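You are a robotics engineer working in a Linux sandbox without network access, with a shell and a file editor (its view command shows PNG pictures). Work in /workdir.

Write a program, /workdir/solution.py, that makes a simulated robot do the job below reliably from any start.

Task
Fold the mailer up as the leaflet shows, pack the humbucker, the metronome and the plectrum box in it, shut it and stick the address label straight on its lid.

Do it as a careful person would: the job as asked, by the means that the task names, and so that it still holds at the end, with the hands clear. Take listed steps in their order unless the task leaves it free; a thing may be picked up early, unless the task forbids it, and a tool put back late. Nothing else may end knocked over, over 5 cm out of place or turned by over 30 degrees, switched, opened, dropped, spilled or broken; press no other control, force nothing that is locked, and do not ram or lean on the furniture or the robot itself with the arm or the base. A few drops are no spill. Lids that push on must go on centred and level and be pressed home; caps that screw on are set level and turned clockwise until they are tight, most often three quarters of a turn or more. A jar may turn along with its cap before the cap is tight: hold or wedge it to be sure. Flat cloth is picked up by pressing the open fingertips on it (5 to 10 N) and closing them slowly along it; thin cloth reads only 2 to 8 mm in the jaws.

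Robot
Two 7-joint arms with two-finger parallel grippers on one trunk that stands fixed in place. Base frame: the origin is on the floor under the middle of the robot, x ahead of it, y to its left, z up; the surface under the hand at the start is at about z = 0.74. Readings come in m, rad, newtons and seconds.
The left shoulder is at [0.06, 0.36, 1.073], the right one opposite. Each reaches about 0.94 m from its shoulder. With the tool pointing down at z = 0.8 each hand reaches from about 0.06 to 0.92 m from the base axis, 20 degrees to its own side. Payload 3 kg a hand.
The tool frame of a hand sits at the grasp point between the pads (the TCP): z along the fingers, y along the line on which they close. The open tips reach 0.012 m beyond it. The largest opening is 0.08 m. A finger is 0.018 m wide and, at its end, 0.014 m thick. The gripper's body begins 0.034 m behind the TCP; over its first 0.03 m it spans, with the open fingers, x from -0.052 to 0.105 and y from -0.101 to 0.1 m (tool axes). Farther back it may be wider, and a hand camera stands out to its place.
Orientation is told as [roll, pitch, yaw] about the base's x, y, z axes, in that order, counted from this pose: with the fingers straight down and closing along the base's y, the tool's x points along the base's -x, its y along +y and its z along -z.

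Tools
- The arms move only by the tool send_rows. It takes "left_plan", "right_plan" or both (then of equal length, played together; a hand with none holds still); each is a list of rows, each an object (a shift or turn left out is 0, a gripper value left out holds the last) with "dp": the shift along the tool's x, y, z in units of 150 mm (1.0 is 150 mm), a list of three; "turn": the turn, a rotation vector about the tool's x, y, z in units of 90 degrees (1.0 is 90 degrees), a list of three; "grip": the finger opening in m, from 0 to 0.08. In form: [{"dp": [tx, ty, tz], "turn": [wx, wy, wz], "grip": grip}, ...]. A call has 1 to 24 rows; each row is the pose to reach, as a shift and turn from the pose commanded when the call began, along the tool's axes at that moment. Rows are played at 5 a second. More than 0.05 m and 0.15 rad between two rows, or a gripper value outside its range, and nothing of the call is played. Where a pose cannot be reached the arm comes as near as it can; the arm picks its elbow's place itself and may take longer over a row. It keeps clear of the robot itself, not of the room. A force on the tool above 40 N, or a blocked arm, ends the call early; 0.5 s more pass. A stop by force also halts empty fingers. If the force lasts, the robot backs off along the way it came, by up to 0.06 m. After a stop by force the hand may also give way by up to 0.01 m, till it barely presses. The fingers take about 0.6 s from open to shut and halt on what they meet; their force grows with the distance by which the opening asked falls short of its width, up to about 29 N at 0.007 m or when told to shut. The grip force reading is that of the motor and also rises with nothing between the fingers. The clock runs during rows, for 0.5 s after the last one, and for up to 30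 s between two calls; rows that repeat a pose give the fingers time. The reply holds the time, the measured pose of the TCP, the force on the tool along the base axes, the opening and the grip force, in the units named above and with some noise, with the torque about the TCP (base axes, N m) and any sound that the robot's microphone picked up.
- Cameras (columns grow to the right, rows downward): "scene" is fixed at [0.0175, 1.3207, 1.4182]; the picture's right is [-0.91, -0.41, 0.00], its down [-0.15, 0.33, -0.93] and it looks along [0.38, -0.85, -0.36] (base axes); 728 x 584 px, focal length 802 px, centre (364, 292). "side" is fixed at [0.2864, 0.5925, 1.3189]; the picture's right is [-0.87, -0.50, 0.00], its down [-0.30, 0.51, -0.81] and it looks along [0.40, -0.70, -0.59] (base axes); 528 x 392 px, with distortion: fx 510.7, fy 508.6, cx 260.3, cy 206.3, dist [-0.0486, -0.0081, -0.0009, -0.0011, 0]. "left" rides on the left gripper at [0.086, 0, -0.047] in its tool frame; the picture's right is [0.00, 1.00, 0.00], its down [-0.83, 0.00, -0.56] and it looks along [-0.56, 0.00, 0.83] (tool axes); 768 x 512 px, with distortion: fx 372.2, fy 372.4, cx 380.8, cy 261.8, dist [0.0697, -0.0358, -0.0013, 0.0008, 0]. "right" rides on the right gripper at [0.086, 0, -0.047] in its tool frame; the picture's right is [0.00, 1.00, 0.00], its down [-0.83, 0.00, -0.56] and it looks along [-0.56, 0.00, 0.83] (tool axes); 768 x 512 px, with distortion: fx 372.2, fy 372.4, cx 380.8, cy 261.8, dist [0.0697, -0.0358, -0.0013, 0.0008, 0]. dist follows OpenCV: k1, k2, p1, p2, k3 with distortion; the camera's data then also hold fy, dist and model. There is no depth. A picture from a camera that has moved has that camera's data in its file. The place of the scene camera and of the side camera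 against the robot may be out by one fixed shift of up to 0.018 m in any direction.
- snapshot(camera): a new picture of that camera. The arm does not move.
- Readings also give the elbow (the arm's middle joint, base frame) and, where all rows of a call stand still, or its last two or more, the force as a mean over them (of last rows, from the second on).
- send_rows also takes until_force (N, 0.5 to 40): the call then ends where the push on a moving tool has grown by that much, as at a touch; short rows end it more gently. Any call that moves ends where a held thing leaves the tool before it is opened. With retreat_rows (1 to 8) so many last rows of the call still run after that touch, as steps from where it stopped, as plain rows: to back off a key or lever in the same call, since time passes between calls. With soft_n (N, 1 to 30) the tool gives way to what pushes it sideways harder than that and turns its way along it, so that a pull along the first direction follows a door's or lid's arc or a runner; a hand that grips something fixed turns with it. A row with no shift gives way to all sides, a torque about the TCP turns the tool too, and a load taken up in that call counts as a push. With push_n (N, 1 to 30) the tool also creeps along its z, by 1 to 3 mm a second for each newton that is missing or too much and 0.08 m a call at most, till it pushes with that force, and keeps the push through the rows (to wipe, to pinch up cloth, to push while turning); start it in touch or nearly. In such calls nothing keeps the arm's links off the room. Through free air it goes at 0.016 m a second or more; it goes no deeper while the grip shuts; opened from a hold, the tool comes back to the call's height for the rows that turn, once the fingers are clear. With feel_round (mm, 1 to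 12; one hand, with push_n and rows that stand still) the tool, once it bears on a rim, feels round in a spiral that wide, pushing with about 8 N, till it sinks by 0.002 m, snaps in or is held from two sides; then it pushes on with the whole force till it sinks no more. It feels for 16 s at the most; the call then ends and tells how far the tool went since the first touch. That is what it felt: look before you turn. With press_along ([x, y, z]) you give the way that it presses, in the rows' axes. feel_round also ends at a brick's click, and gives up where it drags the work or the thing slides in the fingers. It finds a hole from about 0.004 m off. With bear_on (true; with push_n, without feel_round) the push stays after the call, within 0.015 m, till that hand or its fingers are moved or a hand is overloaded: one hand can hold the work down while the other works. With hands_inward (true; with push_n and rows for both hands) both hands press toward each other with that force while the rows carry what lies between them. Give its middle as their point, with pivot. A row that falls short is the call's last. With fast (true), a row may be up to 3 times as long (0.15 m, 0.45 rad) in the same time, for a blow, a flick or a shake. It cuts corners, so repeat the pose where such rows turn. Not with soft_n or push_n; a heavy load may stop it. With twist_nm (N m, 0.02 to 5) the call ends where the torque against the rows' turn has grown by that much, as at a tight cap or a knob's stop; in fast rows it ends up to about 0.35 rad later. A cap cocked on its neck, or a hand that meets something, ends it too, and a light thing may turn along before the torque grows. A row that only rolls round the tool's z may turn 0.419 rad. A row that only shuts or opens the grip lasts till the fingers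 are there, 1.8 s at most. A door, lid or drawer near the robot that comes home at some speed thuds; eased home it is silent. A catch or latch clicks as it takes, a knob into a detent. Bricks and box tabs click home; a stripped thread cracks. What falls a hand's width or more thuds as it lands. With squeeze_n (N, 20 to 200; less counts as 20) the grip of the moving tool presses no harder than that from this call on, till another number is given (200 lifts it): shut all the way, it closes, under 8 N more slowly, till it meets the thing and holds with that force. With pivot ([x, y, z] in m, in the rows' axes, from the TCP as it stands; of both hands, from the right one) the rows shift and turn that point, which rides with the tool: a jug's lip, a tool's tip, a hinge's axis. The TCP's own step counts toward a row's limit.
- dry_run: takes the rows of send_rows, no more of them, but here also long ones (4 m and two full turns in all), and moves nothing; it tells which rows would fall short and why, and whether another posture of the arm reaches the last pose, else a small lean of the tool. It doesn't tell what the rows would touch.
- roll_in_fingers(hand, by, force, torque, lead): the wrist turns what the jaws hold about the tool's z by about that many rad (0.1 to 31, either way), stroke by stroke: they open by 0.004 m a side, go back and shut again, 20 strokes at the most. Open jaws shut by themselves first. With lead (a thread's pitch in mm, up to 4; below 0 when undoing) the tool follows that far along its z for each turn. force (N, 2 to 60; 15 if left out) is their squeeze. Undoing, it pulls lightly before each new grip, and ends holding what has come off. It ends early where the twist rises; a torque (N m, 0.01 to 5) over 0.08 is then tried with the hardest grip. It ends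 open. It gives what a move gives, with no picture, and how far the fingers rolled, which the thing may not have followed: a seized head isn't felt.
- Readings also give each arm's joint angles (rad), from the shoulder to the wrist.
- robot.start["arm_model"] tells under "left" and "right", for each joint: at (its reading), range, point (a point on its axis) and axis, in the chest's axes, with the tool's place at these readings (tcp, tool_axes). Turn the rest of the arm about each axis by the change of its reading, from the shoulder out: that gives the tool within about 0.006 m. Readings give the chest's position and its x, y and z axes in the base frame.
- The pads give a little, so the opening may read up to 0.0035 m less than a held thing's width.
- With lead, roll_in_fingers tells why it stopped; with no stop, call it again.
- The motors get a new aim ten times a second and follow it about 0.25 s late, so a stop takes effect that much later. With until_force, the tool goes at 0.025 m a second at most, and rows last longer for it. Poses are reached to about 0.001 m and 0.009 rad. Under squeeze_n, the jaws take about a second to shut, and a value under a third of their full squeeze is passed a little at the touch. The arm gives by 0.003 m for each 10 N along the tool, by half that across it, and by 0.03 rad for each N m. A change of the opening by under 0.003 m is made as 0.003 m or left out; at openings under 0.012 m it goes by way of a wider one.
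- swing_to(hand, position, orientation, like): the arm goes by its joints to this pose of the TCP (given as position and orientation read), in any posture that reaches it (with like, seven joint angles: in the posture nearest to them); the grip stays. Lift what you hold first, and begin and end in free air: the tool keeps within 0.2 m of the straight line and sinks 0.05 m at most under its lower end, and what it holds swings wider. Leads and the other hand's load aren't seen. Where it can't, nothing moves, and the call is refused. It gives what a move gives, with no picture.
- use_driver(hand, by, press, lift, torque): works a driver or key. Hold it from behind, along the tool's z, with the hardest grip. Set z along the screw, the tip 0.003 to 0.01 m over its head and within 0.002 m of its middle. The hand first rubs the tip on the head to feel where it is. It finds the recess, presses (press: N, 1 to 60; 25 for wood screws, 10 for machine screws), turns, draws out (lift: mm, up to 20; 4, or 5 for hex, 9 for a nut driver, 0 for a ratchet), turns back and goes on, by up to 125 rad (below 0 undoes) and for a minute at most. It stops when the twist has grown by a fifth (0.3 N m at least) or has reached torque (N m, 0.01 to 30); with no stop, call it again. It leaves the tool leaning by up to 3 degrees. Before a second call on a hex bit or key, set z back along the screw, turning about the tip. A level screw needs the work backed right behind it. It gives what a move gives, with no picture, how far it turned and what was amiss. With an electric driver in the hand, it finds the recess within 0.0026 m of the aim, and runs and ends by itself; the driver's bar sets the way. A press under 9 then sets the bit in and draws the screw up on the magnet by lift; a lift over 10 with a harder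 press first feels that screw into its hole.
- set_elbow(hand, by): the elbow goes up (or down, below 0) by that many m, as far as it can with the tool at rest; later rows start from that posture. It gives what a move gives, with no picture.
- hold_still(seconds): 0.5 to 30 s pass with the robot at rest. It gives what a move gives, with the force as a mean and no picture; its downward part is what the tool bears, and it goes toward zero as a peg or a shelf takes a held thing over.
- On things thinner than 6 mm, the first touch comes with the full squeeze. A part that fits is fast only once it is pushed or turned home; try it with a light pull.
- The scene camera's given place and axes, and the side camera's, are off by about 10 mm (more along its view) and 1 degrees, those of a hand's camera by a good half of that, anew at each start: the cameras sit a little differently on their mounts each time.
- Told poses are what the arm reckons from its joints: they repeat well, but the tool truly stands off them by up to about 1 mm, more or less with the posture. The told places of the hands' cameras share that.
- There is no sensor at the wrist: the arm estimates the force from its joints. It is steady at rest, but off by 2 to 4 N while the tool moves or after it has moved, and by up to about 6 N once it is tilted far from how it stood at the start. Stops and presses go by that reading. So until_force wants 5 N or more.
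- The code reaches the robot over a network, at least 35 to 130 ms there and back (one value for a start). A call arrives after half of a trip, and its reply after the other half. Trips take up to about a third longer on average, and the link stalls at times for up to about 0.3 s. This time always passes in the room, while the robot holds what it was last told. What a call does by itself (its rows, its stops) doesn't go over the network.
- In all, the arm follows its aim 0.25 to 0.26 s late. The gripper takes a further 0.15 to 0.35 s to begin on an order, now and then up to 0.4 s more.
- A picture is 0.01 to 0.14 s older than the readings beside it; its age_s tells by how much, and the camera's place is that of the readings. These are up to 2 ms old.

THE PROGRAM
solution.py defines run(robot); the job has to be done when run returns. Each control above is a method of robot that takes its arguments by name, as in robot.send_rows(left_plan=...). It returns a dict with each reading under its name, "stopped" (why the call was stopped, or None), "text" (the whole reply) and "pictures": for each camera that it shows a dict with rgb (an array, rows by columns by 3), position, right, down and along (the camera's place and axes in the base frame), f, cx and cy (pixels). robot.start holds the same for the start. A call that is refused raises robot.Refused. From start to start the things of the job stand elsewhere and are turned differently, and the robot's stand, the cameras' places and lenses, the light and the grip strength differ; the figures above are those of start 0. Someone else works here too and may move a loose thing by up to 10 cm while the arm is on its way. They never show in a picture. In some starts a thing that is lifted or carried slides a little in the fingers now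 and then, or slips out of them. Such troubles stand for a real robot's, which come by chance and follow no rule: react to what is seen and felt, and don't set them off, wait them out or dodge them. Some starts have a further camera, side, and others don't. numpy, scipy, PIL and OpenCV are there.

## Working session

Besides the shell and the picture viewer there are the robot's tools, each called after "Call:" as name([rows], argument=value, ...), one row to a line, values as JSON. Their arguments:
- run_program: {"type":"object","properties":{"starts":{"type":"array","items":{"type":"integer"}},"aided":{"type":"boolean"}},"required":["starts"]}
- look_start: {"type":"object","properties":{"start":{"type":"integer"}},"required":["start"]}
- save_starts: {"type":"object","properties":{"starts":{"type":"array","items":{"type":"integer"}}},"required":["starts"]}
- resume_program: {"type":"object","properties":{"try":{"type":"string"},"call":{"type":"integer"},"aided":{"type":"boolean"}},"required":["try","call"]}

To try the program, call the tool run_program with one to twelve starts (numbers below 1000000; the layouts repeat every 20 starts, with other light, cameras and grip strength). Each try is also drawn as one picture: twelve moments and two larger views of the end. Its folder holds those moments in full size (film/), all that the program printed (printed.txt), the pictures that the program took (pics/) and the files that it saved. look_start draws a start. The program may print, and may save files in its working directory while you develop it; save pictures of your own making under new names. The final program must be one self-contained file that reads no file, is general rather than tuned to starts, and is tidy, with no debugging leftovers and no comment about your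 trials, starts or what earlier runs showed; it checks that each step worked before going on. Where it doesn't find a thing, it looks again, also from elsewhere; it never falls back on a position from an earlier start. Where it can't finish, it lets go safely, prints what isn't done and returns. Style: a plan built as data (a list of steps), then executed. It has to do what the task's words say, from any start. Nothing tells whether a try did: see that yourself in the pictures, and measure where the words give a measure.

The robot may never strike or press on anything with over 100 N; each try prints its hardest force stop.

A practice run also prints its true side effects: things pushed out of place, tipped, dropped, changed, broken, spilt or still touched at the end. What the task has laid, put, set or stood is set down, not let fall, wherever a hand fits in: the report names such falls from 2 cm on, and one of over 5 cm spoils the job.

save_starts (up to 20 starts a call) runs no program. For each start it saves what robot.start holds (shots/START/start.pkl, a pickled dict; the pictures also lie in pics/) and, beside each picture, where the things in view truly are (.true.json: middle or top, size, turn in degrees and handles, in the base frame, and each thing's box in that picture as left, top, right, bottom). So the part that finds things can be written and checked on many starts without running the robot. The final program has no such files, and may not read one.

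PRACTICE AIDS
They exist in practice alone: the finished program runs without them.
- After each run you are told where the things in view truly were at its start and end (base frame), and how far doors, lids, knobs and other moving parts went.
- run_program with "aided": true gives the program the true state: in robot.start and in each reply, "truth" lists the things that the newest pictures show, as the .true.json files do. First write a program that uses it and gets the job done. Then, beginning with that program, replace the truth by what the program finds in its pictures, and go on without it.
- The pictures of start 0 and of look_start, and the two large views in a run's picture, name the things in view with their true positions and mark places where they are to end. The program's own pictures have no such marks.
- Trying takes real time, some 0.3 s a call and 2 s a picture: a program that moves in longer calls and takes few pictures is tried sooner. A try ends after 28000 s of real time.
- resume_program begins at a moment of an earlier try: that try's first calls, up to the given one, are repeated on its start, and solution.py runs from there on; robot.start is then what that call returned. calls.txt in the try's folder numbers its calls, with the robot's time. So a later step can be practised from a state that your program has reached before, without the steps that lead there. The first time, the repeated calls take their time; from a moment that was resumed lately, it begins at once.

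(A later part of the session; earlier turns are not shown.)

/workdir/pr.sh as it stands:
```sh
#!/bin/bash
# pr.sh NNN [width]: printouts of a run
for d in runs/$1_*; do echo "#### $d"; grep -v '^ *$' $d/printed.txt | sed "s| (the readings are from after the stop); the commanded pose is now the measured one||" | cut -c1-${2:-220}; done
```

```bash
cd /workdir; ./pr.sh 063 200 | grep -v '^   edge\|^   humb'
```

```text
#### runs/063_start1
== 0 find the things (call 0, t 0)
   mailer [521.3 -18.1 -91.4] err [ 0.3 -0.1 -0.4]  | 
== 1 make room (call 16, t 14)
   mailer [521.3 -18.1 -91.4] err [ 0.3 -0.1 -0.4]  | 
== 2 lay out the blank (call 61, t 74)
   mailer [525.3  38.5 -90.3] err [ 0.3 -0.5 -0.3]  | 
== 3 raise the back wall (call 73, t 92)
   mailer [524.2  41.3 -88.3] err [ 0.2 -0.7 -0.3] bw25/24 | 
== 4 fold the front wall (call 88, t 120)
   mailer [528.6  40.7 -87.8] err [-4.4 -0.3  0.2] bw25/24 fw79/80 f25/nan | 
== 5 fold the back wall (call 107, t 163)
   mailer [528.1  40.8 -88.4] err [ 0.1 -0.2 -0.4] bw82/82 fw82/80 l8/9 | 
== 6 fold and lock the left end (call 122, t 214)
   [167] fold_end/square_up: stopped in row 15 (left hand): the held thing left the tool; the commanded pose is now the measured one
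   [182] fold_end/press_home:  heard: click
   mailer [519.3   9.  -89.6] err [0.3 1.  0.4] bw88/88 fw94/90 l7/6 lfe90/89 lbe90/89 low90/90 lwt90/87 liw90/92 | 
== 7 fold and lock the right end (call 196, t 340)
   [233] fold_end/roll_side_wall: stopped in row 1 (right hand): the held thing left the tool; the commanded pose is now the measured one
   [236] fold_end: stopped in row 4 (right hand): the held thing left the tool; the commanded pose is now the measured one
   [240] fold_end/press_home:  heard: click
   mailer [521.2  58.1 -90. ] err [ 0.2 -0.9  0. ] bw88/89 fw93/90 l7/5 lfe90/89 lbe90/89 low90/90 lwt90/87 liw90/92 rfe90/89 rbe90/90 row90/90 rwt90/90 riw90/89 | 
== 8 pack the metronome (call 255, t 444)
   mailer [521.2  58.1 -90. ] err [-0.8 -0.9  0. ] bw88/89 fw93/90 l7/6 lfe90/89 lbe90/89 low90/90 lwt90/87 liw90/92 rfe90/89 rbe90/89 row90/90 rwt90/90 riw90/90 | 
== 9 pack the plectrum box (call 272, t 472)
   mailer [521.2  58.1 -90. ] err [-1.8 -0.9  0. ] bw88/89 fw93/90 l7/6 lfe90/89 lbe90/89 low90/90 lwt90/87 liw90/92 rfe90/89 rbe90/89 row90/90 rwt90/90 riw90/90 | 
== 10 pack the humbucker (call 289, t 497)
   [298] pack/pick: stopped in row 4 (left hand): the force on the tool passed its limit at 50 N
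Trouble while trying to pack the humbucker: stopped in row 4 (left hand): the force on the tool passed its limit at 50 N
   mailer [521.2  58.1 -90. ] err [-100.8  -13.9    1. ] bw88/89 fw93/90 l7/43 lfe90/89 lbe90/89 low90/90 lwt90/93 liw90/86 rfe90/89 rbe90/89 row90/90 rwt90/93 riw90/86 | tf/11
== 11 fold the lid's left wing (call 308, t 528)
   share 0.02
   share 0.02
   share 0.67
   share 0.02
   share 0.02
   share 0.72
   mailer [651.7  74.3 -86.6] err [-0.3 -0.7  0.4] bw97/90 fw88/90 l11/43 lfe90/89 lbe90/89 low90/90 lwt90/93 liw90/86 rfe90/89 rbe90/89 row90/90 rwt90/93 riw90/86 llw100/-8 | tf/12
== 12 fold the lid's right wing (call 338, t 579)
   share 0.67
   share 0.68
   share 0.67
   share 0.70
   share 0.71
   share 0.63
   mailer [654.7  90.4 -84.2] err [ 0.7 -0.6 -0.2] bw92/91 fw89/90 l26/43 lfe90/89 lbe90/89 low90/90 lwt90/93 liw90/86 rfe90/89 rbe90/89 row90/90 rwt90/93 riw90/86 llw100/-8 rlw100/-4 | tf/12
== 13 shut the lid (call 368, t 631)
   [397] shut_lid: stopped in row 2 (right hand): the force on the tool passed its limit at 40 N
Trouble while trying to shut the lid: stopped in row 2 (right hand): the force on the tool passed its limit at 40 N
   share 0.06
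   share 0.08
   share 0.69
   share 0.06
   share 0.08
   share 0.75
   [444] shut_lid: stopped in row 2 (right hand): the force on the tool passed its limit at 40 N
Trouble while trying to shut the lid: stopped in row 2 (right hand): the force on the tool passed its limit at 40 N
   share 0.59
   share 0.25
   share 0.71
   [487] shut_lid: stopped in row 2 (right hand): the force on the tool passed its limit at 41 N
Trouble while trying to shut the lid: stopped in row 2 (right hand): the force on the tool passed its limit at 41 N
   share 0.64
   share 0.76
   share 0.71
   mailer [540.1  60.5 -97.7] err [0.1 0.5 0.3] bw91/91 fw90/90 l45/45 lfe90/89 lbe90/89 low90/90 lwt90/95 liw90/85 rfe90/89 rbe90/89 row90/90 rwt90/95 riw90/84 llw100/-6 rlw100/-7 tf11/12 | 
Not done: shut the lid, lay the label on the lid, press the label on straight
#### runs/063_start16
== 0 find the things (call 0, t 0)
   mailer [566.1 -14.   95.5] err [-0.9 -0.  -0.5]  | 
== 1 make room (call 16, t 15)
   mailer [566.1 -14.   95.5] err [-0.9 -0.  -0.5]  | 
== 2 lay out the blank (call 62, t 79)
   mailer [376.3  39.9 270.8] err [ -0.7  -0.1 359.8]  | 
== 3 raise the back wall (call 141, t 228)
   mailer [373.2  40.2 271. ] err [ -0.8   0.2 360. ] bw25/24 | 
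== 4 fold the front wall (call 156, t 257)
   mailer [376.6  39.6 271.4] err [ -4.4  -0.4 360.4] bw25/23 fw79/80 f24/nan | 
== 5 fold the back wall (call 176, t 304)
   mailer [373.8  39.7 270.2] err [ -0.2  -0.3 360.2] bw82/82 fw80/80 l7/9 | 
== 6 fold and lock the left end (call 191, t 356)
   [235] fold_end/square_up/unpinch/swing: stopped in row 1 (left hand): the held thing left the tool; the commanded pose is now the measured one
   [251] fold_end/press_home:  heard: click
   mailer [509.1  15.  -90.3] err [ 0.1  2.  -0.3] bw88/88 fw94/90 l6/6 lfe90/89 lbe90/89 low90/90 lwt90/89 liw90/91 | 
== 7 fold and lock the right end (call 265, t 493)
   [304] fold_end: stopped in row 4 (right hand): the held thing left the tool; the commanded pose is now the measured one
   [305] fold_end:  heard: click
   [306] fold_end:  time: 576.3 / left_position: [0.4592, 0.2379, 0.7842] / left_orientation: [0.002, -0.386, -1.569] / left_ft_force: [-4.0, -0.3, 22.0] / left_ft_torque: [-0.22, 0.19, -0.15] / left_
Trouble while trying to fold and lock the right end: a pose is out of reach
   mailer [510. 170. -90.] err [-1.  1.  0.] bw88/89 fw94/90 l6/4 lfe90/89 lbe90/89 low90/90 lwt90/88 liw90/91 | rbe/89 riw/98 rlw/91 rwt/81 row/90 rfe/89
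Giving up: swing_to was refused: it found no way there; nothing moved
Not done: fold and lock the right end, pack the metronome, pack the plectrum box, pack the humbucker, fold the lid's left wing, fold the lid's right wing, shut the lid, lay the label on the lid, press
#### runs/063_start5
== 0 find the things (call 0, t 0)
   mailer [ 435.  -168.9  -80.1] err [-0.  -0.9 -0.1]  | 
== 1 make room (call 16, t 15)
   mailer [ 435.  -168.9  -80.1] err [-0.  -0.9 -0.1]  | 
== 2 lay out the blank (call 62, t 86)
   mailer [325.1  39.8 -89.6] err [ 0.1 -0.2 -0.6]  | 
== 3 raise the back wall (call 102, t 155)
   mailer [322.7  42.5 -87.9] err [0.7 0.5 0.1] bw24/24 | 
== 4 fold the front wall (call 117, t 182)
   mailer [326.1  42.1 -87.4] err [-3.9  0.1 -0.4] bw23/23 fw81/80 f23/nan | 
== 5 fold the back wall (call 137, t 230)
   [142] fold_back_wall: stopped in row 8 (left hand): the force on the tool passed its limit at 40 N
Trouble while trying to fold the back wall: stopped in row 8 (left hand): the force on the tool passed its limit at 40 N
   share 0.06
   share 0.07
   [163] fold_back_wall: stopped in row 18 (right hand): the arm was blocked (forearm on something outside); the commanded pose is now the measured one
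Trouble while trying to fold the back wall: stopped in row 18 (right hand): the arm was blocked (forearm on something outside); the commanded pose is now the measured one
   [184] fold_back_wall: stopped in row 18 (right hand): the arm was blocked; the commanded pose is now the measured one
Trouble while trying to fold the back wall: stopped in row 18 (right hand): the arm was blocked; the commanded pose is now the measured one
   [187] back_off: stopped in row 1 (right hand): the arm was blocked (forearm on something outside); the commanded pose is now the measured one
   mailer [ 241.5   72.5 -113.5] err [-5.5  0.5  3.5] bw32/31 fw81/80 f32/nan | 
Giving up: stopped in row 1 (right hand): the arm was blocked (forearm on something outside); the commanded pose is now the measured one
Not done: fold the back wall, fold and lock the left end, fold and lock the right end, pack the metronome, pack the plectrum box, pack the humbucker, fold the lid's left wing, fold the lid's right win
#### runs/063_start9
== 0 find the things (call 0, t 0)
   mailer [509.3 -59.7  40.4] err [0.3 1.3 0.4]  | 
== 1 make room (call 16, t 14)
   mailer [509.3 -59.7  40.4] err [0.3 1.3 0.4]  | 
== 2 lay out the blank (call 46, t 61)
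   [56] lay_out_blank/move: stopped in row 13 (left hand): the force on the tool passed its limit at 40 N
Trouble while trying to lay out the blank: stopped in row 13 (left hand): the force on the tool passed its limit at 40 N
   share 0.09
   share 0.09
   [75] lay_out_blank/look/views_from: stopped in row 14 (right hand): the arm was blocked (forearm on something outside); the commanded pose is now the measured one
Trouble while trying to lay out the blank: stopped in row 14 (right hand): the arm was blocked (forearm on something outside); the commanded pose is now the measured one
   [79] back_off: stopped in row 4 (right hand): the arm was blocked (forearm on something outside); the commanded pose is now the measured one
   mailer [475.3 -66.6 -15.7] err [ 0.3 -0.6 -0.7]  | 
Giving up: stopped in row 4 (right hand): the arm was blocked (forearm on something outside); the commanded pose is now the measured one
Not done: lay out the blank, raise the back wall, fold the front wall, fold the back wall, fold and lock the left end, fold and lock the right end, pack the metronome, pack the plectrum box, pack the 
```

```bash
cd /workdir; ls; wc -l src/*.py; cat build.sh; cat src/a_geometry.py src/b_arms.py
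```

```text
build.sh
dev
dump.py
last.sh
pics
pr.sh
runs
shots
sim
solution.py
src
start0
tr.sh
v
  107 src/a_geometry.py
  165 src/b_arms.py
   97 src/c_model.py
  267 src/d_eyes.py
  100 src/e_job.py
  282 src/f_bench.py
  245 src/g_fold.py
  147 src/h_pack.py
  109 src/i_label.py
   53 src/j_plan.py
   63 src/x_dev.py
   10 src/x_survey.py
 1645 total
#!/bin/bash
# build.sh [dev files...] : concatenates the sources (and dev files) into solution.py
cd /workdir; cat src/[a-j]_*.py "$@" > solution.py; python3 -c "import ast;ast.parse(open('solution.py').read())"
"""Fold a roll-end mailer, pack three things in it, shut it and label it.

Lengths are in mm and angles in degrees, except where they go to or come from the robot.
The mailer's frame has its origin under the middle of its floor: u runs along the front wall
(to the right, seen from the front), v towards the lid and z up.
"""
import itertools
import math
import re
from collections import namedtuple

import cv2
import numpy as np
from scipy.optimize import least_squares
from scipy.spatial.transform import Rotation

HANDS = ("left", "right")
TABLE_Z = 740.0
TIP = 12.0                      # how far the fingertips reach beyond the TCP
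DOWN = np.diag([-1.0, 1.0, -1.0])

Pose = namedtuple("Pose", "p R grip", defaults=(None,))


class Trouble(Exception):
    """A step did not go as it should."""


# ---------------------------------------------------------------- geometry

def vec(*values):
    return np.array(values, float)


def unit(angle):
    return vec(math.cos(math.radians(angle)), math.sin(math.radians(angle)))


def bearing(d):
    return math.degrees(math.atan2(d[1], d[0]))


def wrap(angle, period=360):
    return (angle + period / 2) % period - period / 2


def turn(axis, angle=1.0):
    """Rotation by angle about axis, whose length scales the angle."""
    return cv2.Rodrigues(np.asarray(axis, float) * math.radians(angle))[0]


def spin(angle):
    return turn((0, 0, 1), angle)


def rotvec(R):
    return Rotation.from_matrix(R).as_rotvec()


def blend(table, x):
    """Interpolate the columns of a table at the value x of its first one."""
    table = np.array(table, float)
    return [np.interp(x, table[:, 0], column) for column in table[:, 1:].T]


def swivel(pose, centre, axis, angle):
    Q = turn(axis, angle)
    return Pose(centre + Q @ (pose.p - centre), Q @ pose.R, pose.grip)


def raised(pose, height):
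    return pose._replace(p=pose.p + vec(0, 0, height))


class Frame:
    """A place on the table. With side -1 it is mirrored: u then counts to the left."""

    def __init__(self, x, y, yaw, side=1):
        self.x, self.y, self.yaw, self.side = x, y, yaw, side
        self.origin, self.axes = vec(x, y, TABLE_Z), spin(yaw)
        self.hand, self.other = HANDS[::-side]

    def seen_from(self, side):
        return Frame(self.x, self.y, self.yaw, side)

    def point(self, u, v, z):
        return self.origin + self.axes @ vec(self.side * u, v, z)

    def local(self, p):
        return (np.asarray(p) - self.origin) @ self.axes * (self.side, 1, 1)

    def at(self, point, camera, lean=0, to=0, x=0, y=0, back=0, grip=None):
        """The pose that puts a point of the fingertips' plane (x, y in the tool) on point.

        The camera's side of the hand faces the bearing camera, the hand leans by lean towards
        the bearing to, and it is drawn back along its fingers by back.
        """
        if self.side < 0:
            camera, to = 180 - camera, 180 - to
        R = self.axes @ turn((*unit(to + 90), 0), lean) @ spin(camera + 180) @ DOWN
        return Pose(self.point(*point) - R @ vec(x, self.side * y, TIP + back), R, grip)


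def robot_frame(side):
    """The robot's own place, as a frame: u counts out to that side and v ahead."""
    return Frame(0, 0, -90, side)


# ---------------------------------------------------------------- arms

# Arm postures: joint angles of an arm that points straight ahead with its hand unturned.
POSTURES = {
    "upright": (0.3, 0.4, -0.3, 2.3, 0.0, 0.8, 0.0),
    "lean back": (-0.6, 0.4, 0.6, 2.6, -1.9, 0.55, 1.9),
    "lean out": (0.9, 0.5, -0.7, 2.4, 1.7, 0.4, -1.7),
}
SHOULDER = vec(60, -360, 1073)


def split(R, hand):
    """An orientation as a lean vector and a heading within the wrist's range, in rad."""
    up = -R[:, 2]
    axis = vec(-up[1], up[0], 0)
    size = np.linalg.norm(axis)
    lean = axis * math.atan2(size, up[2]) / max(size, 1e-9)
    level = cv2.Rodrigues(-lean)[0] @ R @ DOWN
    side = 1 if hand == "right" else -1
    heading = (side * math.atan2(level[1, 0], level[0, 0]) + 2.2) % (2 * math.pi) - 2.2
    return np.append(lean, side * heading)


def join(parts):
    return cv2.Rodrigues(parts[:3])[0] @ spin(math.degrees(parts[3])) @ DOWN


def skeleton(model, angles):
    """The tool's pose and the places of the joints, in the chest's frame (m), at these joint angles."""
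    R, shift, joints = np.eye(3), np.zeros(3), []
    for at, point, axis, angle in zip(model["at"], model["point"], model["axis"], angles):
        joints.append(R @ point + shift)
        Q = turn(R @ axis, math.degrees(angle - at))
        R, shift = Q @ R, Q @ (shift - joints[-1]) + joints[-1]
    return Pose(R @ model["tcp"] + shift, R @ np.transpose(model["tool_axes"])), np.array(joints)


class Arms:
    """Moves the hands through poses given in the base frame."""

    def __init__(self, robot):
        self.robot, self.reading, self.clicks = robot, robot.start, 0
        self.aim = {hand: self.pose(hand) for hand in HANDS}

    def call(self, control, **arguments):
        try:
            reply = getattr(self.robot, control)(**arguments)
        except self.robot.Refused as refusal:
            raise Trouble(f"{control} was refused: {refusal}") from None
        if "left_position" in reply:
            self.reading = reply
        self.clicks += "click" in reply["text"]
        return reply

    def pose(self, hand):
        R = Rotation.from_euler("xyz", self.reading[hand + "_orientation"]).as_matrix()
        return Pose(vec(*self.reading[hand + "_position"]) * 1000, R @ DOWN)

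    def force(self, hand):
        return vec(*self.reading[hand + "_ft_force"])

    def opening(self, hand):
        return self.reading[hand + "_gripper_width"] * 1000

    def sync(self, hand):
        self.aim[hand] = self.pose(hand)

    def wait(self, seconds):
        self.call("hold_still", seconds=seconds)

    def rows(self, paths, step):
        """Cut the paths into rows of equal number that the arms can play."""
        rows = {hand: [] for hand in paths}
        last = {hand: self.aim[hand] for hand in paths}
        for i in range(max(map(len, paths.values()))):
            goal = {hand: path[min(i, len(path) - 1)] for hand, path in paths.items()}
            start = {hand: split(last[hand].R, hand) for hand in paths}
            change = {hand: split(goal[hand].R, hand) - start[hand] for hand in paths}
            count = math.ceil(max(
                max(np.linalg.norm(goal[hand].p - last[hand].p) / step,
                    np.linalg.norm(change[hand]) / 0.12,
                    np.linalg.norm(rotvec(last[hand].R.T @ goal[hand].R)) / 0.12)
                for hand in paths) - 1e-6)
            for t in np.linspace(0, 1, max(count, 1) + 1)[1:]:
                for hand in paths:
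                    p = last[hand].p + (goal[hand].p - last[hand].p) * t
                    rows[hand].append(Pose(p, join(start[hand] + change[hand] * t), goal[hand].grip))
            last = goal
        return rows

    def plan(self, hand, poses):
        p, R, _ = self.aim[hand]
        plan = []
        for pose in poses:
            row = {"dp": (R.T @ (pose.p - p) / 150).tolist(),
                   "turn": (rotvec(R.T @ pose.R) / (math.pi / 2)).tolist()}
            if pose.grip is not None:
                row["grip"] = float(np.clip(pose.grip, 0, 80)) / 1000
            plan.append(row)
        return plan

    def both(self, paths, step=30, **options):
        """Play a path for each hand named. Tells whether a touch that was asked for ended it."""
        rows = self.rows(paths, step)
        while any(rows.values()):
            plans = {hand + "_plan": self.plan(hand, poses[:24]) for hand, poses in rows.items()}
            reply = self.call("send_rows", **plans, **options)
            stopped = reply["stopped"] or ""
            if "left the tool" in stopped:
                done = int(re.search(r"row (\d+)", reply["text"]).group(1)) - 1
                count = len(next(iter(rows.values())))
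                rows = {hand: rows.get(hand, [self.aim[hand]] * count)[done:] for hand in HANDS}
                for hand in HANDS:
                    self.sync(hand)
                rows = self.rows(rows, step)
                continue
            for hand, poses in rows.items():
                self.aim[hand] = poses[:24][-1]._replace(grip=None)
                del poses[:24]
            if stopped or "out of reach" in reply["text"]:
                for hand in paths:
                    self.sync(hand)
                if "as much as was asked" in stopped:
                    return True
                raise Trouble(stopped or "a pose is out of reach")
        return False

    def go(self, hand, *poses, **options):
        return self.both({hand: poses}, **options)

    def grip(self, hand, opening):
        self.go(hand, self.aim[hand]._replace(grip=opening))

    def joints_for(self, hand, pose, posture):
        """Joint angles like the posture's that reach the pose, off their limits and with the elbow kept in."""
        model, side = self.robot.start["arm_model"][hand], 1 if hand == "right" else -1
        low, high = np.transpose(model["range"])
        azimuth = math.radians(bearing(pose.p[:2] * (1, side) - SHOULDER[:2]))
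        like = POSTURES[posture] + vec(azimuth, 0, 0, 0, 0, 0, azimuth - side * split(pose.R, hand)[3])

        def misfit(angles):
            tool, joints = skeleton(model, angles)
            return np.hstack([300 * (tool.p - (pose.p - (0, 0, SHOULDER[2])) / 1000), 100 * rotvec(tool.R @ pose.R.T),
                              2 * np.maximum(0.35 - np.minimum(angles - low, high - angles), 0),
                              20 * max(-0.42 - side * joints[3, 1], 0), 0.3 * (angles - like)])

        return least_squares(misfit, np.clip(like, low + 0.1, high - 0.1), bounds=(low, high), max_nfev=40).x

    def swing(self, hand, pose, posture="upright"):
        """Go to a pose in free air by the joints, to end in the posture named."""
        like = self.joints_for(hand, pose, posture)
        self.call("swing_to", hand=hand, position=(pose.p / 1000).tolist(), like=like.tolist(),
                  orientation=Rotation.from_matrix(pose.R @ DOWN).as_euler("xyz").tolist())
        self.wait(0.5)
        self.sync(hand)
        self.go(hand, pose)

    def straighten(self, hand):
        """Bring an arm that has wandered into an odd posture back to the upright one."""
        off = self.reading[hand + "_joint angles"] - self.joints_for(hand, self.aim[hand], "upright")
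        if abs(self.reading[hand + "_elbow"][1]) > 0.44 or np.abs(off).max() > 1:
            self.swing(hand, self.aim[hand])
```

```bash
cd /workdir; cat src/c_model.py src/d_eyes.py
```

```text
# ---------------------------------------------------------------- the things of the job

CARD = 2.8                      # thickness of the card
HINGE = CARD / 2                # height of the creases in the flat blank
TOP = 55.6                      # height of the folded box
# For each item: its length and width, the colour that tells it, how far that colour spreads round its
# middle, and the block that shows against the table (the humbucker's sides mirror the table).
Item = namedtuple("Item", "length width colour mark shown")
ITEMS = {
    "humbucker": Item(84, 38, "silver", (36, 8), (68.5, 37, 17, 18)),
    "metronome": Item(64, 40, "green", (8, 8), (62.5, 39, 0, 16)),
    "plectrum box": Item(50, 38, "red", (42, 30), (50, 38, 0, 17)),
}
LABEL = (80, 60)
FEEDER_TOP = 76.0


def oblong(u0, u1, v0, v1):
    return [(u0, v0), (u1, v0), (u1, v1), (u0, v1)]


def prism(outline, z0, z1):
    return np.array([(u, v, z) for z in (z0, z1) for u, v in outline], float)


def mailer_panels():
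    """For each panel of the blank: its parent, a point on its crease, the crease's axis, its corners."""
    tuck = [(82, 204.1)] + [tuple((60, 228.3) + 22 * unit(a)) for a in range(0, 91, 15)]
    ear = [(95, 55), (138, 55), (142.2, 59), (142.2, 86.9), (117.5, 101.3), (95, 102.6)]
    wing = [(87, 106), (97, 110), (107, 116.5), (117.5, 128), (124.5, 139), (130, 150), (130, 182.2), (87, 197.5)]
    panels = {
        "floor": (None, (0, 51.5), (-1, 0), oblong(-98.3, 98.3, -51.5, 51.5)),
        "front wall": ("floor", (0, -51.5), (-1, 0), oblong(-95, 95, -104.5, -51.5)),
        "back wall": ("floor", (0, 51.5), (1, 0), oblong(-95, 95, 51.5, 104.4)),
        "lid": ("back wall", (0, 104.4), (1, 0), oblong(-87, 87, 104.4, 204.1)),
        "tuck flap": ("lid", (0, 204.1), (1, 0), tuck + [(-u, v) for u, v in tuck]),
    }
    for side, hand in zip((-1, 1), HANDS):
        for name, parent, crease, outline in (
                ("front ear", "front wall", 95, [(u, -v) for u, v in ear]),
                ("back ear", "back wall", 95, ear),
                ("lid wing", "lid", 87, wing),
                ("outer wall", "floor", 98.3, oblong(98.3, 151.1, -52.8, 52.8)),
                ("wall top", hand + " outer wall", 151.1, oblong(151.1, 158, -48.7, 48.7)),
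                ("inner wall", hand + " wall top", 158, [(158, -48.7), (209, -45.4), (209, 45.4), (158, 48.7)])):
            panels[f"{hand} {name}"] = (parent, (side * crease, 0), (0, -side), [(side * u, v) for u, v in outline])
    return {name: (parent, vec(*point, HINGE), vec(*axis, 0), prism(outline, 0, CARD))
            for name, (parent, point, axis, outline) in panels.items()}


PANELS = mailer_panels()
SPRINGY = ("floor", "front wall", "back wall", "lid", "tuck flap", "left lid wing", "right lid wing")


def folded(angles):
    """The mailer's panels as solids in its own frame, with its creases at these angles."""
    moves, solids = {None: (np.eye(3), np.zeros(3))}, []
    for name, (parent, point, axis, corners) in PANELS.items():
        R, shift = moves[parent]
        Q = turn(axis, angles.get(name, 0))
        R, shift = moves[name] = R @ Q, shift + R @ (point - Q @ point)
        solids.append(corners @ R.T + shift)
    return solids


def block(length, width, z0, z1):
    return prism(oblong(-length / 2, length / 2, -width / 2, width / 2), z0, z1)


def morph(mask, operation, size):
    return cv2.morphologyEx(np.uint8(mask), operation, np.ones((size, size), np.uint8)) > 0


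def fringe(solids, margin, z=0, count=40):
    """Points at height z round the solids' footprint, that far outside it (inside, below 0)."""
    canvas = np.zeros((800, 800), np.uint8)
    for solid in solids:
        cv2.fillConvexPoly(canvas, cv2.convexHull(np.int32(solid[:, :2] + 400.5)), 1)
    canvas = np.uint8(morph(canvas, cv2.MORPH_CLOSE, 7))
    disc = cv2.getStructuringElement(cv2.MORPH_ELLIPSE, (2 * abs(margin) + 1,) * 2)
    canvas = (cv2.dilate if margin > 0 else cv2.erode)(canvas, disc)
    line = max(cv2.findContours(canvas, cv2.RETR_EXTERNAL, cv2.CHAIN_APPROX_NONE)[0], key=len)[:, 0] - 400
    return np.insert(line[np.linspace(0, len(line), count, endpoint=False).astype(int)] * 1.0, 2, z, 1)


def placed(points, x, y, yaw):
    return points @ spin(yaw).T + (x, y, TABLE_Z)


def mailer_at(place, angles):
    return [placed(solid, *place) for solid in folded(angles)]


FEEDER = prism(oblong(-62, 62, -8, 112), 0, FEEDER_TOP)           # in the frame of the label that it holds out
HAND = fringe([block(64, 202, 0, 0), prism(oblong(-52, 105, -20, 20), 0, 0)], 1, count=60)   # seen from above


# ---------------------------------------------------------------- seeing

MOUNT_SLACK = (8, 8, 12, 1, 1, 1)     # how far a camera's place and turn may be off


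def warmth(rgb):
    """The picture's red against blue, red against green, and brightness."""
    red, green, blue = cv2.split(cv2.GaussianBlur(rgb.astype(np.float32), (0, 0), 0.8) + 8)
    return np.log(red / blue), np.log(red / green), (red + green + blue) / 3


class Camera:
    """What is known of a hand's camera: the table's colour in it, and how its mount is off."""

    def __init__(self, picture):
        hue, flush, level = warmth(picture["rgb"])
        table = (level > 45) & (hue < np.quantile(hue[level > 45], 0.25))
        self.hue, self.flush = np.median(hue[table]), np.median(flush[table])
        self.error = np.zeros(len(MOUNT_SLACK))


class View:
    """A picture, with its pixels sorted by colour."""

    def __init__(self, camera, picture, opening):
        self.camera, self.picture = camera, picture
        self.place = vec(*picture["position"]) * 1000
        self.axes = np.array([picture[axis] for axis in ("right", "down", "along")], float).T
        self.rgb = cv2.GaussianBlur(picture["rgb"].astype(np.float32), (0, 0), 0.8)
        hue, flush, level = warmth(picture["rgb"])
        hue, flush = hue - camera.hue, flush - camera.flush
        level = level / np.median(level[(hue < 0.2) & (level > 45)].tolist() or 100)
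        table, red = (hue < 0.2) & (level > 0.36) & (level < 1.55), flush > 0.75
        card = (hue > 0.7) & ~red
        grey = ~(table | card | red)
        green = np.uint8(grey & (level > 0.7) & (flush - 0.55 * hue < -0.05))
        green = cv2.dilate(cv2.erode(green, np.ones((3, 3), np.uint8)), np.ones((17, 17), np.uint8)) > 0
        white = grey & (level > 1.3)
        mailer = card | morph(card, cv2.MORPH_DILATE, 13) & morph(table, cv2.MORPH_DILATE, 13) & ~table & (level < 0.7)
        colours = {"table": table, "card": card, "mailer": mailer, "not mailer": ~mailer, "ground": table | card, "thing": grey | red,
                   "red": red, "green": green, "silver": grey & (level > 0.8) & ~green,
                   "dark": grey & (level < 0.9), "white": white, "not white": ~white}
        clear = self.without_fingers(opening)
        self.colours = {name: (mask & clear).astype(np.float32) for name, mask in colours.items()}
        self.colours["seen"] = clear.astype(np.float32)

    def without_fingers(self, opening):
        mask = np.ones(self.rgb.shape[:2], np.uint8)
        lens = vec(86, 0, -47)
        axes = np.array([(0, 1, 0), (-0.83, 0, -0.56), (-0.56, 0, 0.83)])
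        for side in (-1, 1):
            finger = [(x, side * (opening / 2 + y), z) for x in (-11, 12)
                      for y, z in ((-2, 13), (15, 13), (-2, -8), (8, -25), (27, -25))]
            pixels = self.project(self.place + (finger - lens) @ axes.T @ self.axes.T)
            cv2.fillConvexPoly(mask, cv2.convexHull(pixels.astype(np.int32)), 0)
        return mask > 0

    def project(self, points):
        error, picture = self.camera.error, self.picture
        q = (points - self.place - self.axes @ error[:3]) @ (self.axes @ turn(error[3:]))
        depth = np.maximum(q[..., 2], 1)
        x, y = q[..., 0] / depth, q[..., 1] / depth
        k1, k2, p1, p2, k3 = picture.get("dist", (0,) * 5)
        r2 = np.minimum(x * x + y * y, 1.8)
        gain = 1 + r2 * (k1 + r2 * (k2 + r2 * k3))
        x, y = (x * gain + 2 * p1 * x * y + p2 * (r2 + 2 * x * x) * (r2 < 1.8),
                y * gain + 2 * p2 * x * y + p1 * (r2 + 2 * y * y) * (r2 < 1.8))
        pixels = np.stack([picture["f"] * x + picture["cx"], picture.get("fy", picture["f"]) * y + picture["cy"]], -1)
        return np.clip(pixels, -9000, 9000)

    def read(self, colour, points):
        """How much of that colour each of the points shows."""
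        return sample(self.colours[colour], self.project(points))

    def cover(self, solids):
        """How much more card than background the solids cover."""
        mask = np.zeros(self.rgb.shape[:2], np.uint8)
        for solid in solids:
            cv2.fillConvexPoly(mask, cv2.convexHull(np.int32(self.project(solid))), 1)
        card, table, seen = (cv2.mean(self.colours[name], mask)[0] for name in ("card", "table", "seen"))
        return cv2.countNonZero(mask) * (1.5 * card - 0.5 * table - 0.5 * seen)

    def outline(self, solids):
        """Points on the solids' silhouette, each as two corners, a share between them and a normal."""
        corners = self.project(np.vstack(solids)).astype(np.float32)
        ahead = (np.vstack(solids) - self.place) @ self.axes[:, 2] > 40
        covered, rows, first = np.zeros(self.rgb.shape[:2], np.uint8), [], 0
        for solid in solids:
            own = np.arange(first, first + len(solid))
            first += len(solid)
            if not ahead[own].all():
                continue
            hull = own[cv2.convexHull(corners[own], returnPoints=False)[:, 0]]
            cv2.fillConvexPoly(covered, np.int32(corners[hull] * 16), 1, shift=4)
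            for a, b in zip(hull, np.roll(hull, -1)):
                dx, dy = corners[b] - corners[a]
                length = math.hypot(dx, dy)
                count = min(int(length / 5), 60)
                rows += [(a, b, (i + 0.5) / count, dy / length, -dx / length) for i in range(count)]
        rows = np.array(rows).reshape(-1, 5)
        pixels = self.project(along(np.vstack(solids), rows))
        free = sample(covered, pixels[:, None] + rows[:, None, 3:] * [[2], [4]]).max(1, initial=0) == 0
        return rows[free & (sample(self.colours["seen"], pixels) > 0.5)]

    def edges(self, solids, inside, outside, reach):
        """The silhouette's points that have an edge between the two colours near, and those edges."""
        rows = self.outline(solids)
        start = self.project(along(np.vstack(solids), rows))
        offsets = np.arange(-reach - 3, reach + 4)
        line = start[:, None] + rows[:, None, 3:] * offsets[:, None]
        gate = sample(self.colours[inside], line)[:, :-6] * sample(self.colours[outside], line)[:, 6:] > 0.5
        shade = sample(self.rgb, line)
        slope = np.abs(shade[:, 2:] - shade[:, :-2]).sum(-1)
        best = (gate * slope[:, 2:-2] * (1 - 0.5 * np.abs(offsets[3:-3]) / reach)).argmax(1)
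        near = best[:, None] + np.arange(1, 4)
        weights = np.take_along_axis(slope, near, 1) ** 2 + 1e-6
        shift = (offsets[1:-1][near] * weights).sum(1) / weights.sum(1)
        found = gate.any(1)
        return rows[found], (start + rows[:, 3:] * shift[:, None])[found]


def sample(image, pixels):
    if not pixels.size:
        return np.zeros(pixels.shape[:-1] + image.shape[2:])
    grid = pixels.reshape(len(pixels), -1, 2).astype(np.float32)
    return cv2.remap(image, grid, None, cv2.INTER_LINEAR).reshape(pixels.shape[:-1] + image.shape[2:])


def along(corners, rows):
    a, b = corners[rows[:, 0].astype(int)], corners[rows[:, 1].astype(int)]
    return a + (b - a) * rows[:, 2:3]


def scores(views, probes, places):
    """For each place (x, y, yaw) of a thing, how well the probes show their colours.

    A probe is a colour and the points, in the thing's own frame, that should have it.
    """
    score = np.ones(len(places))
    for yaw in np.unique(places[:, 2]):
        chosen = places[:, 2] == yaw
        for colour, points in probes:
            points = placed(points, 0, 0, yaw) + places[chosen, None] * (1, 1, 0)
            pixels = [view.project(points) for view in views]
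            hits, seen = (sum(sample(view.colours[name], p) for view, p in zip(views, pixels))
                          for name in (colour, "seen"))
            score[chosen] *= ((hits + 0.003) / (seen + 0.01)).mean(1)
    return score


def grid(centre, reach, step):
    axes = [c + s * np.arange(-int(r / s), int(r / s) + 1) for c, r, s in zip(centre, reach, step)]
    return np.stack(np.meshgrid(*axes), -1).reshape(-1, 3).astype(float)


def locate(views, probes, centre, reach, step):
    """The best place within reach of centre, and its score: search coarsely, then round the best few."""
    places, step = grid(centre, reach, step), vec(*step)
    for count in (20, 3):
        best = places[np.argsort(-scores(views, probes, places))[:count]]
        step = step / 2.5
        places = np.vstack([grid(place, step * 1.5, step) for place in best])
    score = scores(views, probes, places)
    return places[score.argmax()], score.max()


def fit(views, shape, guess, slack, inside, outside="table", reaches=(9, 6, 4, 3, 3)):
    """Adjust the values that shape turns into solids until their silhouette lies on the pictures' edges.

    Gives the values and the share of the silhouette that lies on an edge.
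    """
    values = guess = vec(*guess)
    for reach in reaches:
        solids = shape(values)
        matches = [view.edges(solids, inside, outside, reach) for view in views]

        def gaps(values):
            corners = np.vstack(shape(values))
            return np.concatenate([((view.project(along(corners, rows)) - edges) * rows[:, 3:]).sum(1)
                                   for view, (rows, edges) in zip(views, matches)])

        def misfit(values):
            gap = gaps(values)
            return np.append(0.3 * gap / (1 + (3 * gap / reach) ** 2) ** 0.375, (values - guess) / slack)

        values = least_squares(misfit, values, x_scale=slack, max_nfev=12).x
    solids = shape(values)
    return values, np.sum(np.abs(gaps(values)) < 2) / max(sum(len(view.outline(solids)) for view in views), 1)


def find_mailer(views, centre, reach, angles):
    solids = folded(angles)
    faces = np.vstack([solid.mean(0) + 0.7 * (solid[::3] - solid.mean(0)) for solid in solids])
    probes = [("card", fringe(solids, -10) if not angles else faces), ("not mailer", fringe(solids, 10))]
    return locate(views, probes, centre, reach, (18, 18, 9))[0]


def find_angles(views, place, angles, names):
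    """The crease angles, with those named chosen anew from their whole range."""
    angles, tried = dict(angles), np.arange(0, 101, 4.0)
    for name in names:
        cover = [sum(view.cover(mailer_at(place, {**angles, name: a})) for view in views) for a in tried]
        angles[name] = tried[np.argmax(cover - 4 * np.abs(tried - angles.get(name, 0)))]
    return angles


def fit_mailer(views, place, angles):
    """The mailer's place and crease angles near those given, and how well they fit."""
    names = [name for name in angles if name in SPRINGY]
    values, share = fit(views, lambda values: mailer_at(values[:3], {**angles, **dict(zip(names, values[3:]))}),
                        (*place, *map(angles.get, names)), (8, 8, 3) + (4,) * len(names), "mailer", "not mailer",
                        (16, 10, 6, 4, 3))
    return values[:3], {**angles, **dict(zip(names, values[3:]))}, share


def calibrate(views, cameras, place):
    """Find how the cameras are off from their pictures of the flat blank. Gives its place and the fit."""
    def shape(values):
        for camera, error in zip(cameras, values[3:].reshape(2, -1)):
            camera.error = error
        return mailer_at(values[:3], {})

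    values, share = fit(views, shape, (*place, *np.zeros(12)), (20, 20, 10) + MOUNT_SLACK * 2, "card", "table",
                        (24, 16, 10, 6, 4, 3))
    return values[:3], share


def find_item(views, name, centre, reach):
    """The item's place if it shows within reach of centre, else None."""
    item = ITEMS[name]
    solid = block(*item.shown)
    probes = [("thing", fringe([solid], -4, 16, 16)), ("ground", fringe([solid], 14, 10, 16)),
              (item.colour, block(*item.mark, 17, 17)[:4])]
    place, score = locate(views, probes, (*centre, 0), (*reach, 89), (10, 10, 20))
    place, share = max((fit(views, lambda place: [placed(solid, *place)], place + (0, 0, yaw), (15, 15, 25),
                            "thing", "ground") for yaw in (0, 90)), key=lambda result: result[1])
    return place if score > 0.5 and share > 0.55 else None


def find_label(views, centre, reach, z, behind=()):
    """The place of the label lying at height z if it shows within reach of centre, else None."""
    solid = block(*LABEL, z - 0.2, z)
    probes = [("white", fringe([solid], -4, z, 16)), ("not white", fringe([solid], 10, z, 16)), *behind]
    place, score = locate(views, probes, centre, reach, (10, 10, 15))
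    if score < 0.45:
        return None
    return fit(views, lambda place: [placed(solid, *place)], place, (15, 15, 25), "white", "not white")[0]


def find_edge(views):
    """How far ahead the table begins. Only cameras above the table see its edge without its side."""
    x, y = np.meshgrid(np.arange(150, 560, 0.5), np.arange(-420, 420, 10.0))
    points = np.stack([x, y, np.full_like(x, TABLE_Z)], -1)
    starts = []
    for view in views:
        table, other = view.read("table", points) > 0.5, view.read("seen", points) - view.read("ground", points) > 0.5
        for on, off in zip(table, other):
            i = np.argmax(np.convolve(on, np.ones(30))[29:] == 30)
            if i > 20 and off[i - 20:i - 4].all() and x[0, i] < view.place[0] - 20:
                starts.append(x[0, i])
    if len(starts) < 10:
        raise Trouble("the table's edge is not in sight")
    starts = vec(*starts)
    near = np.abs(starts[:, None] - starts) < 4
    return np.median(starts[near[near.sum(1).argmax()]])
```

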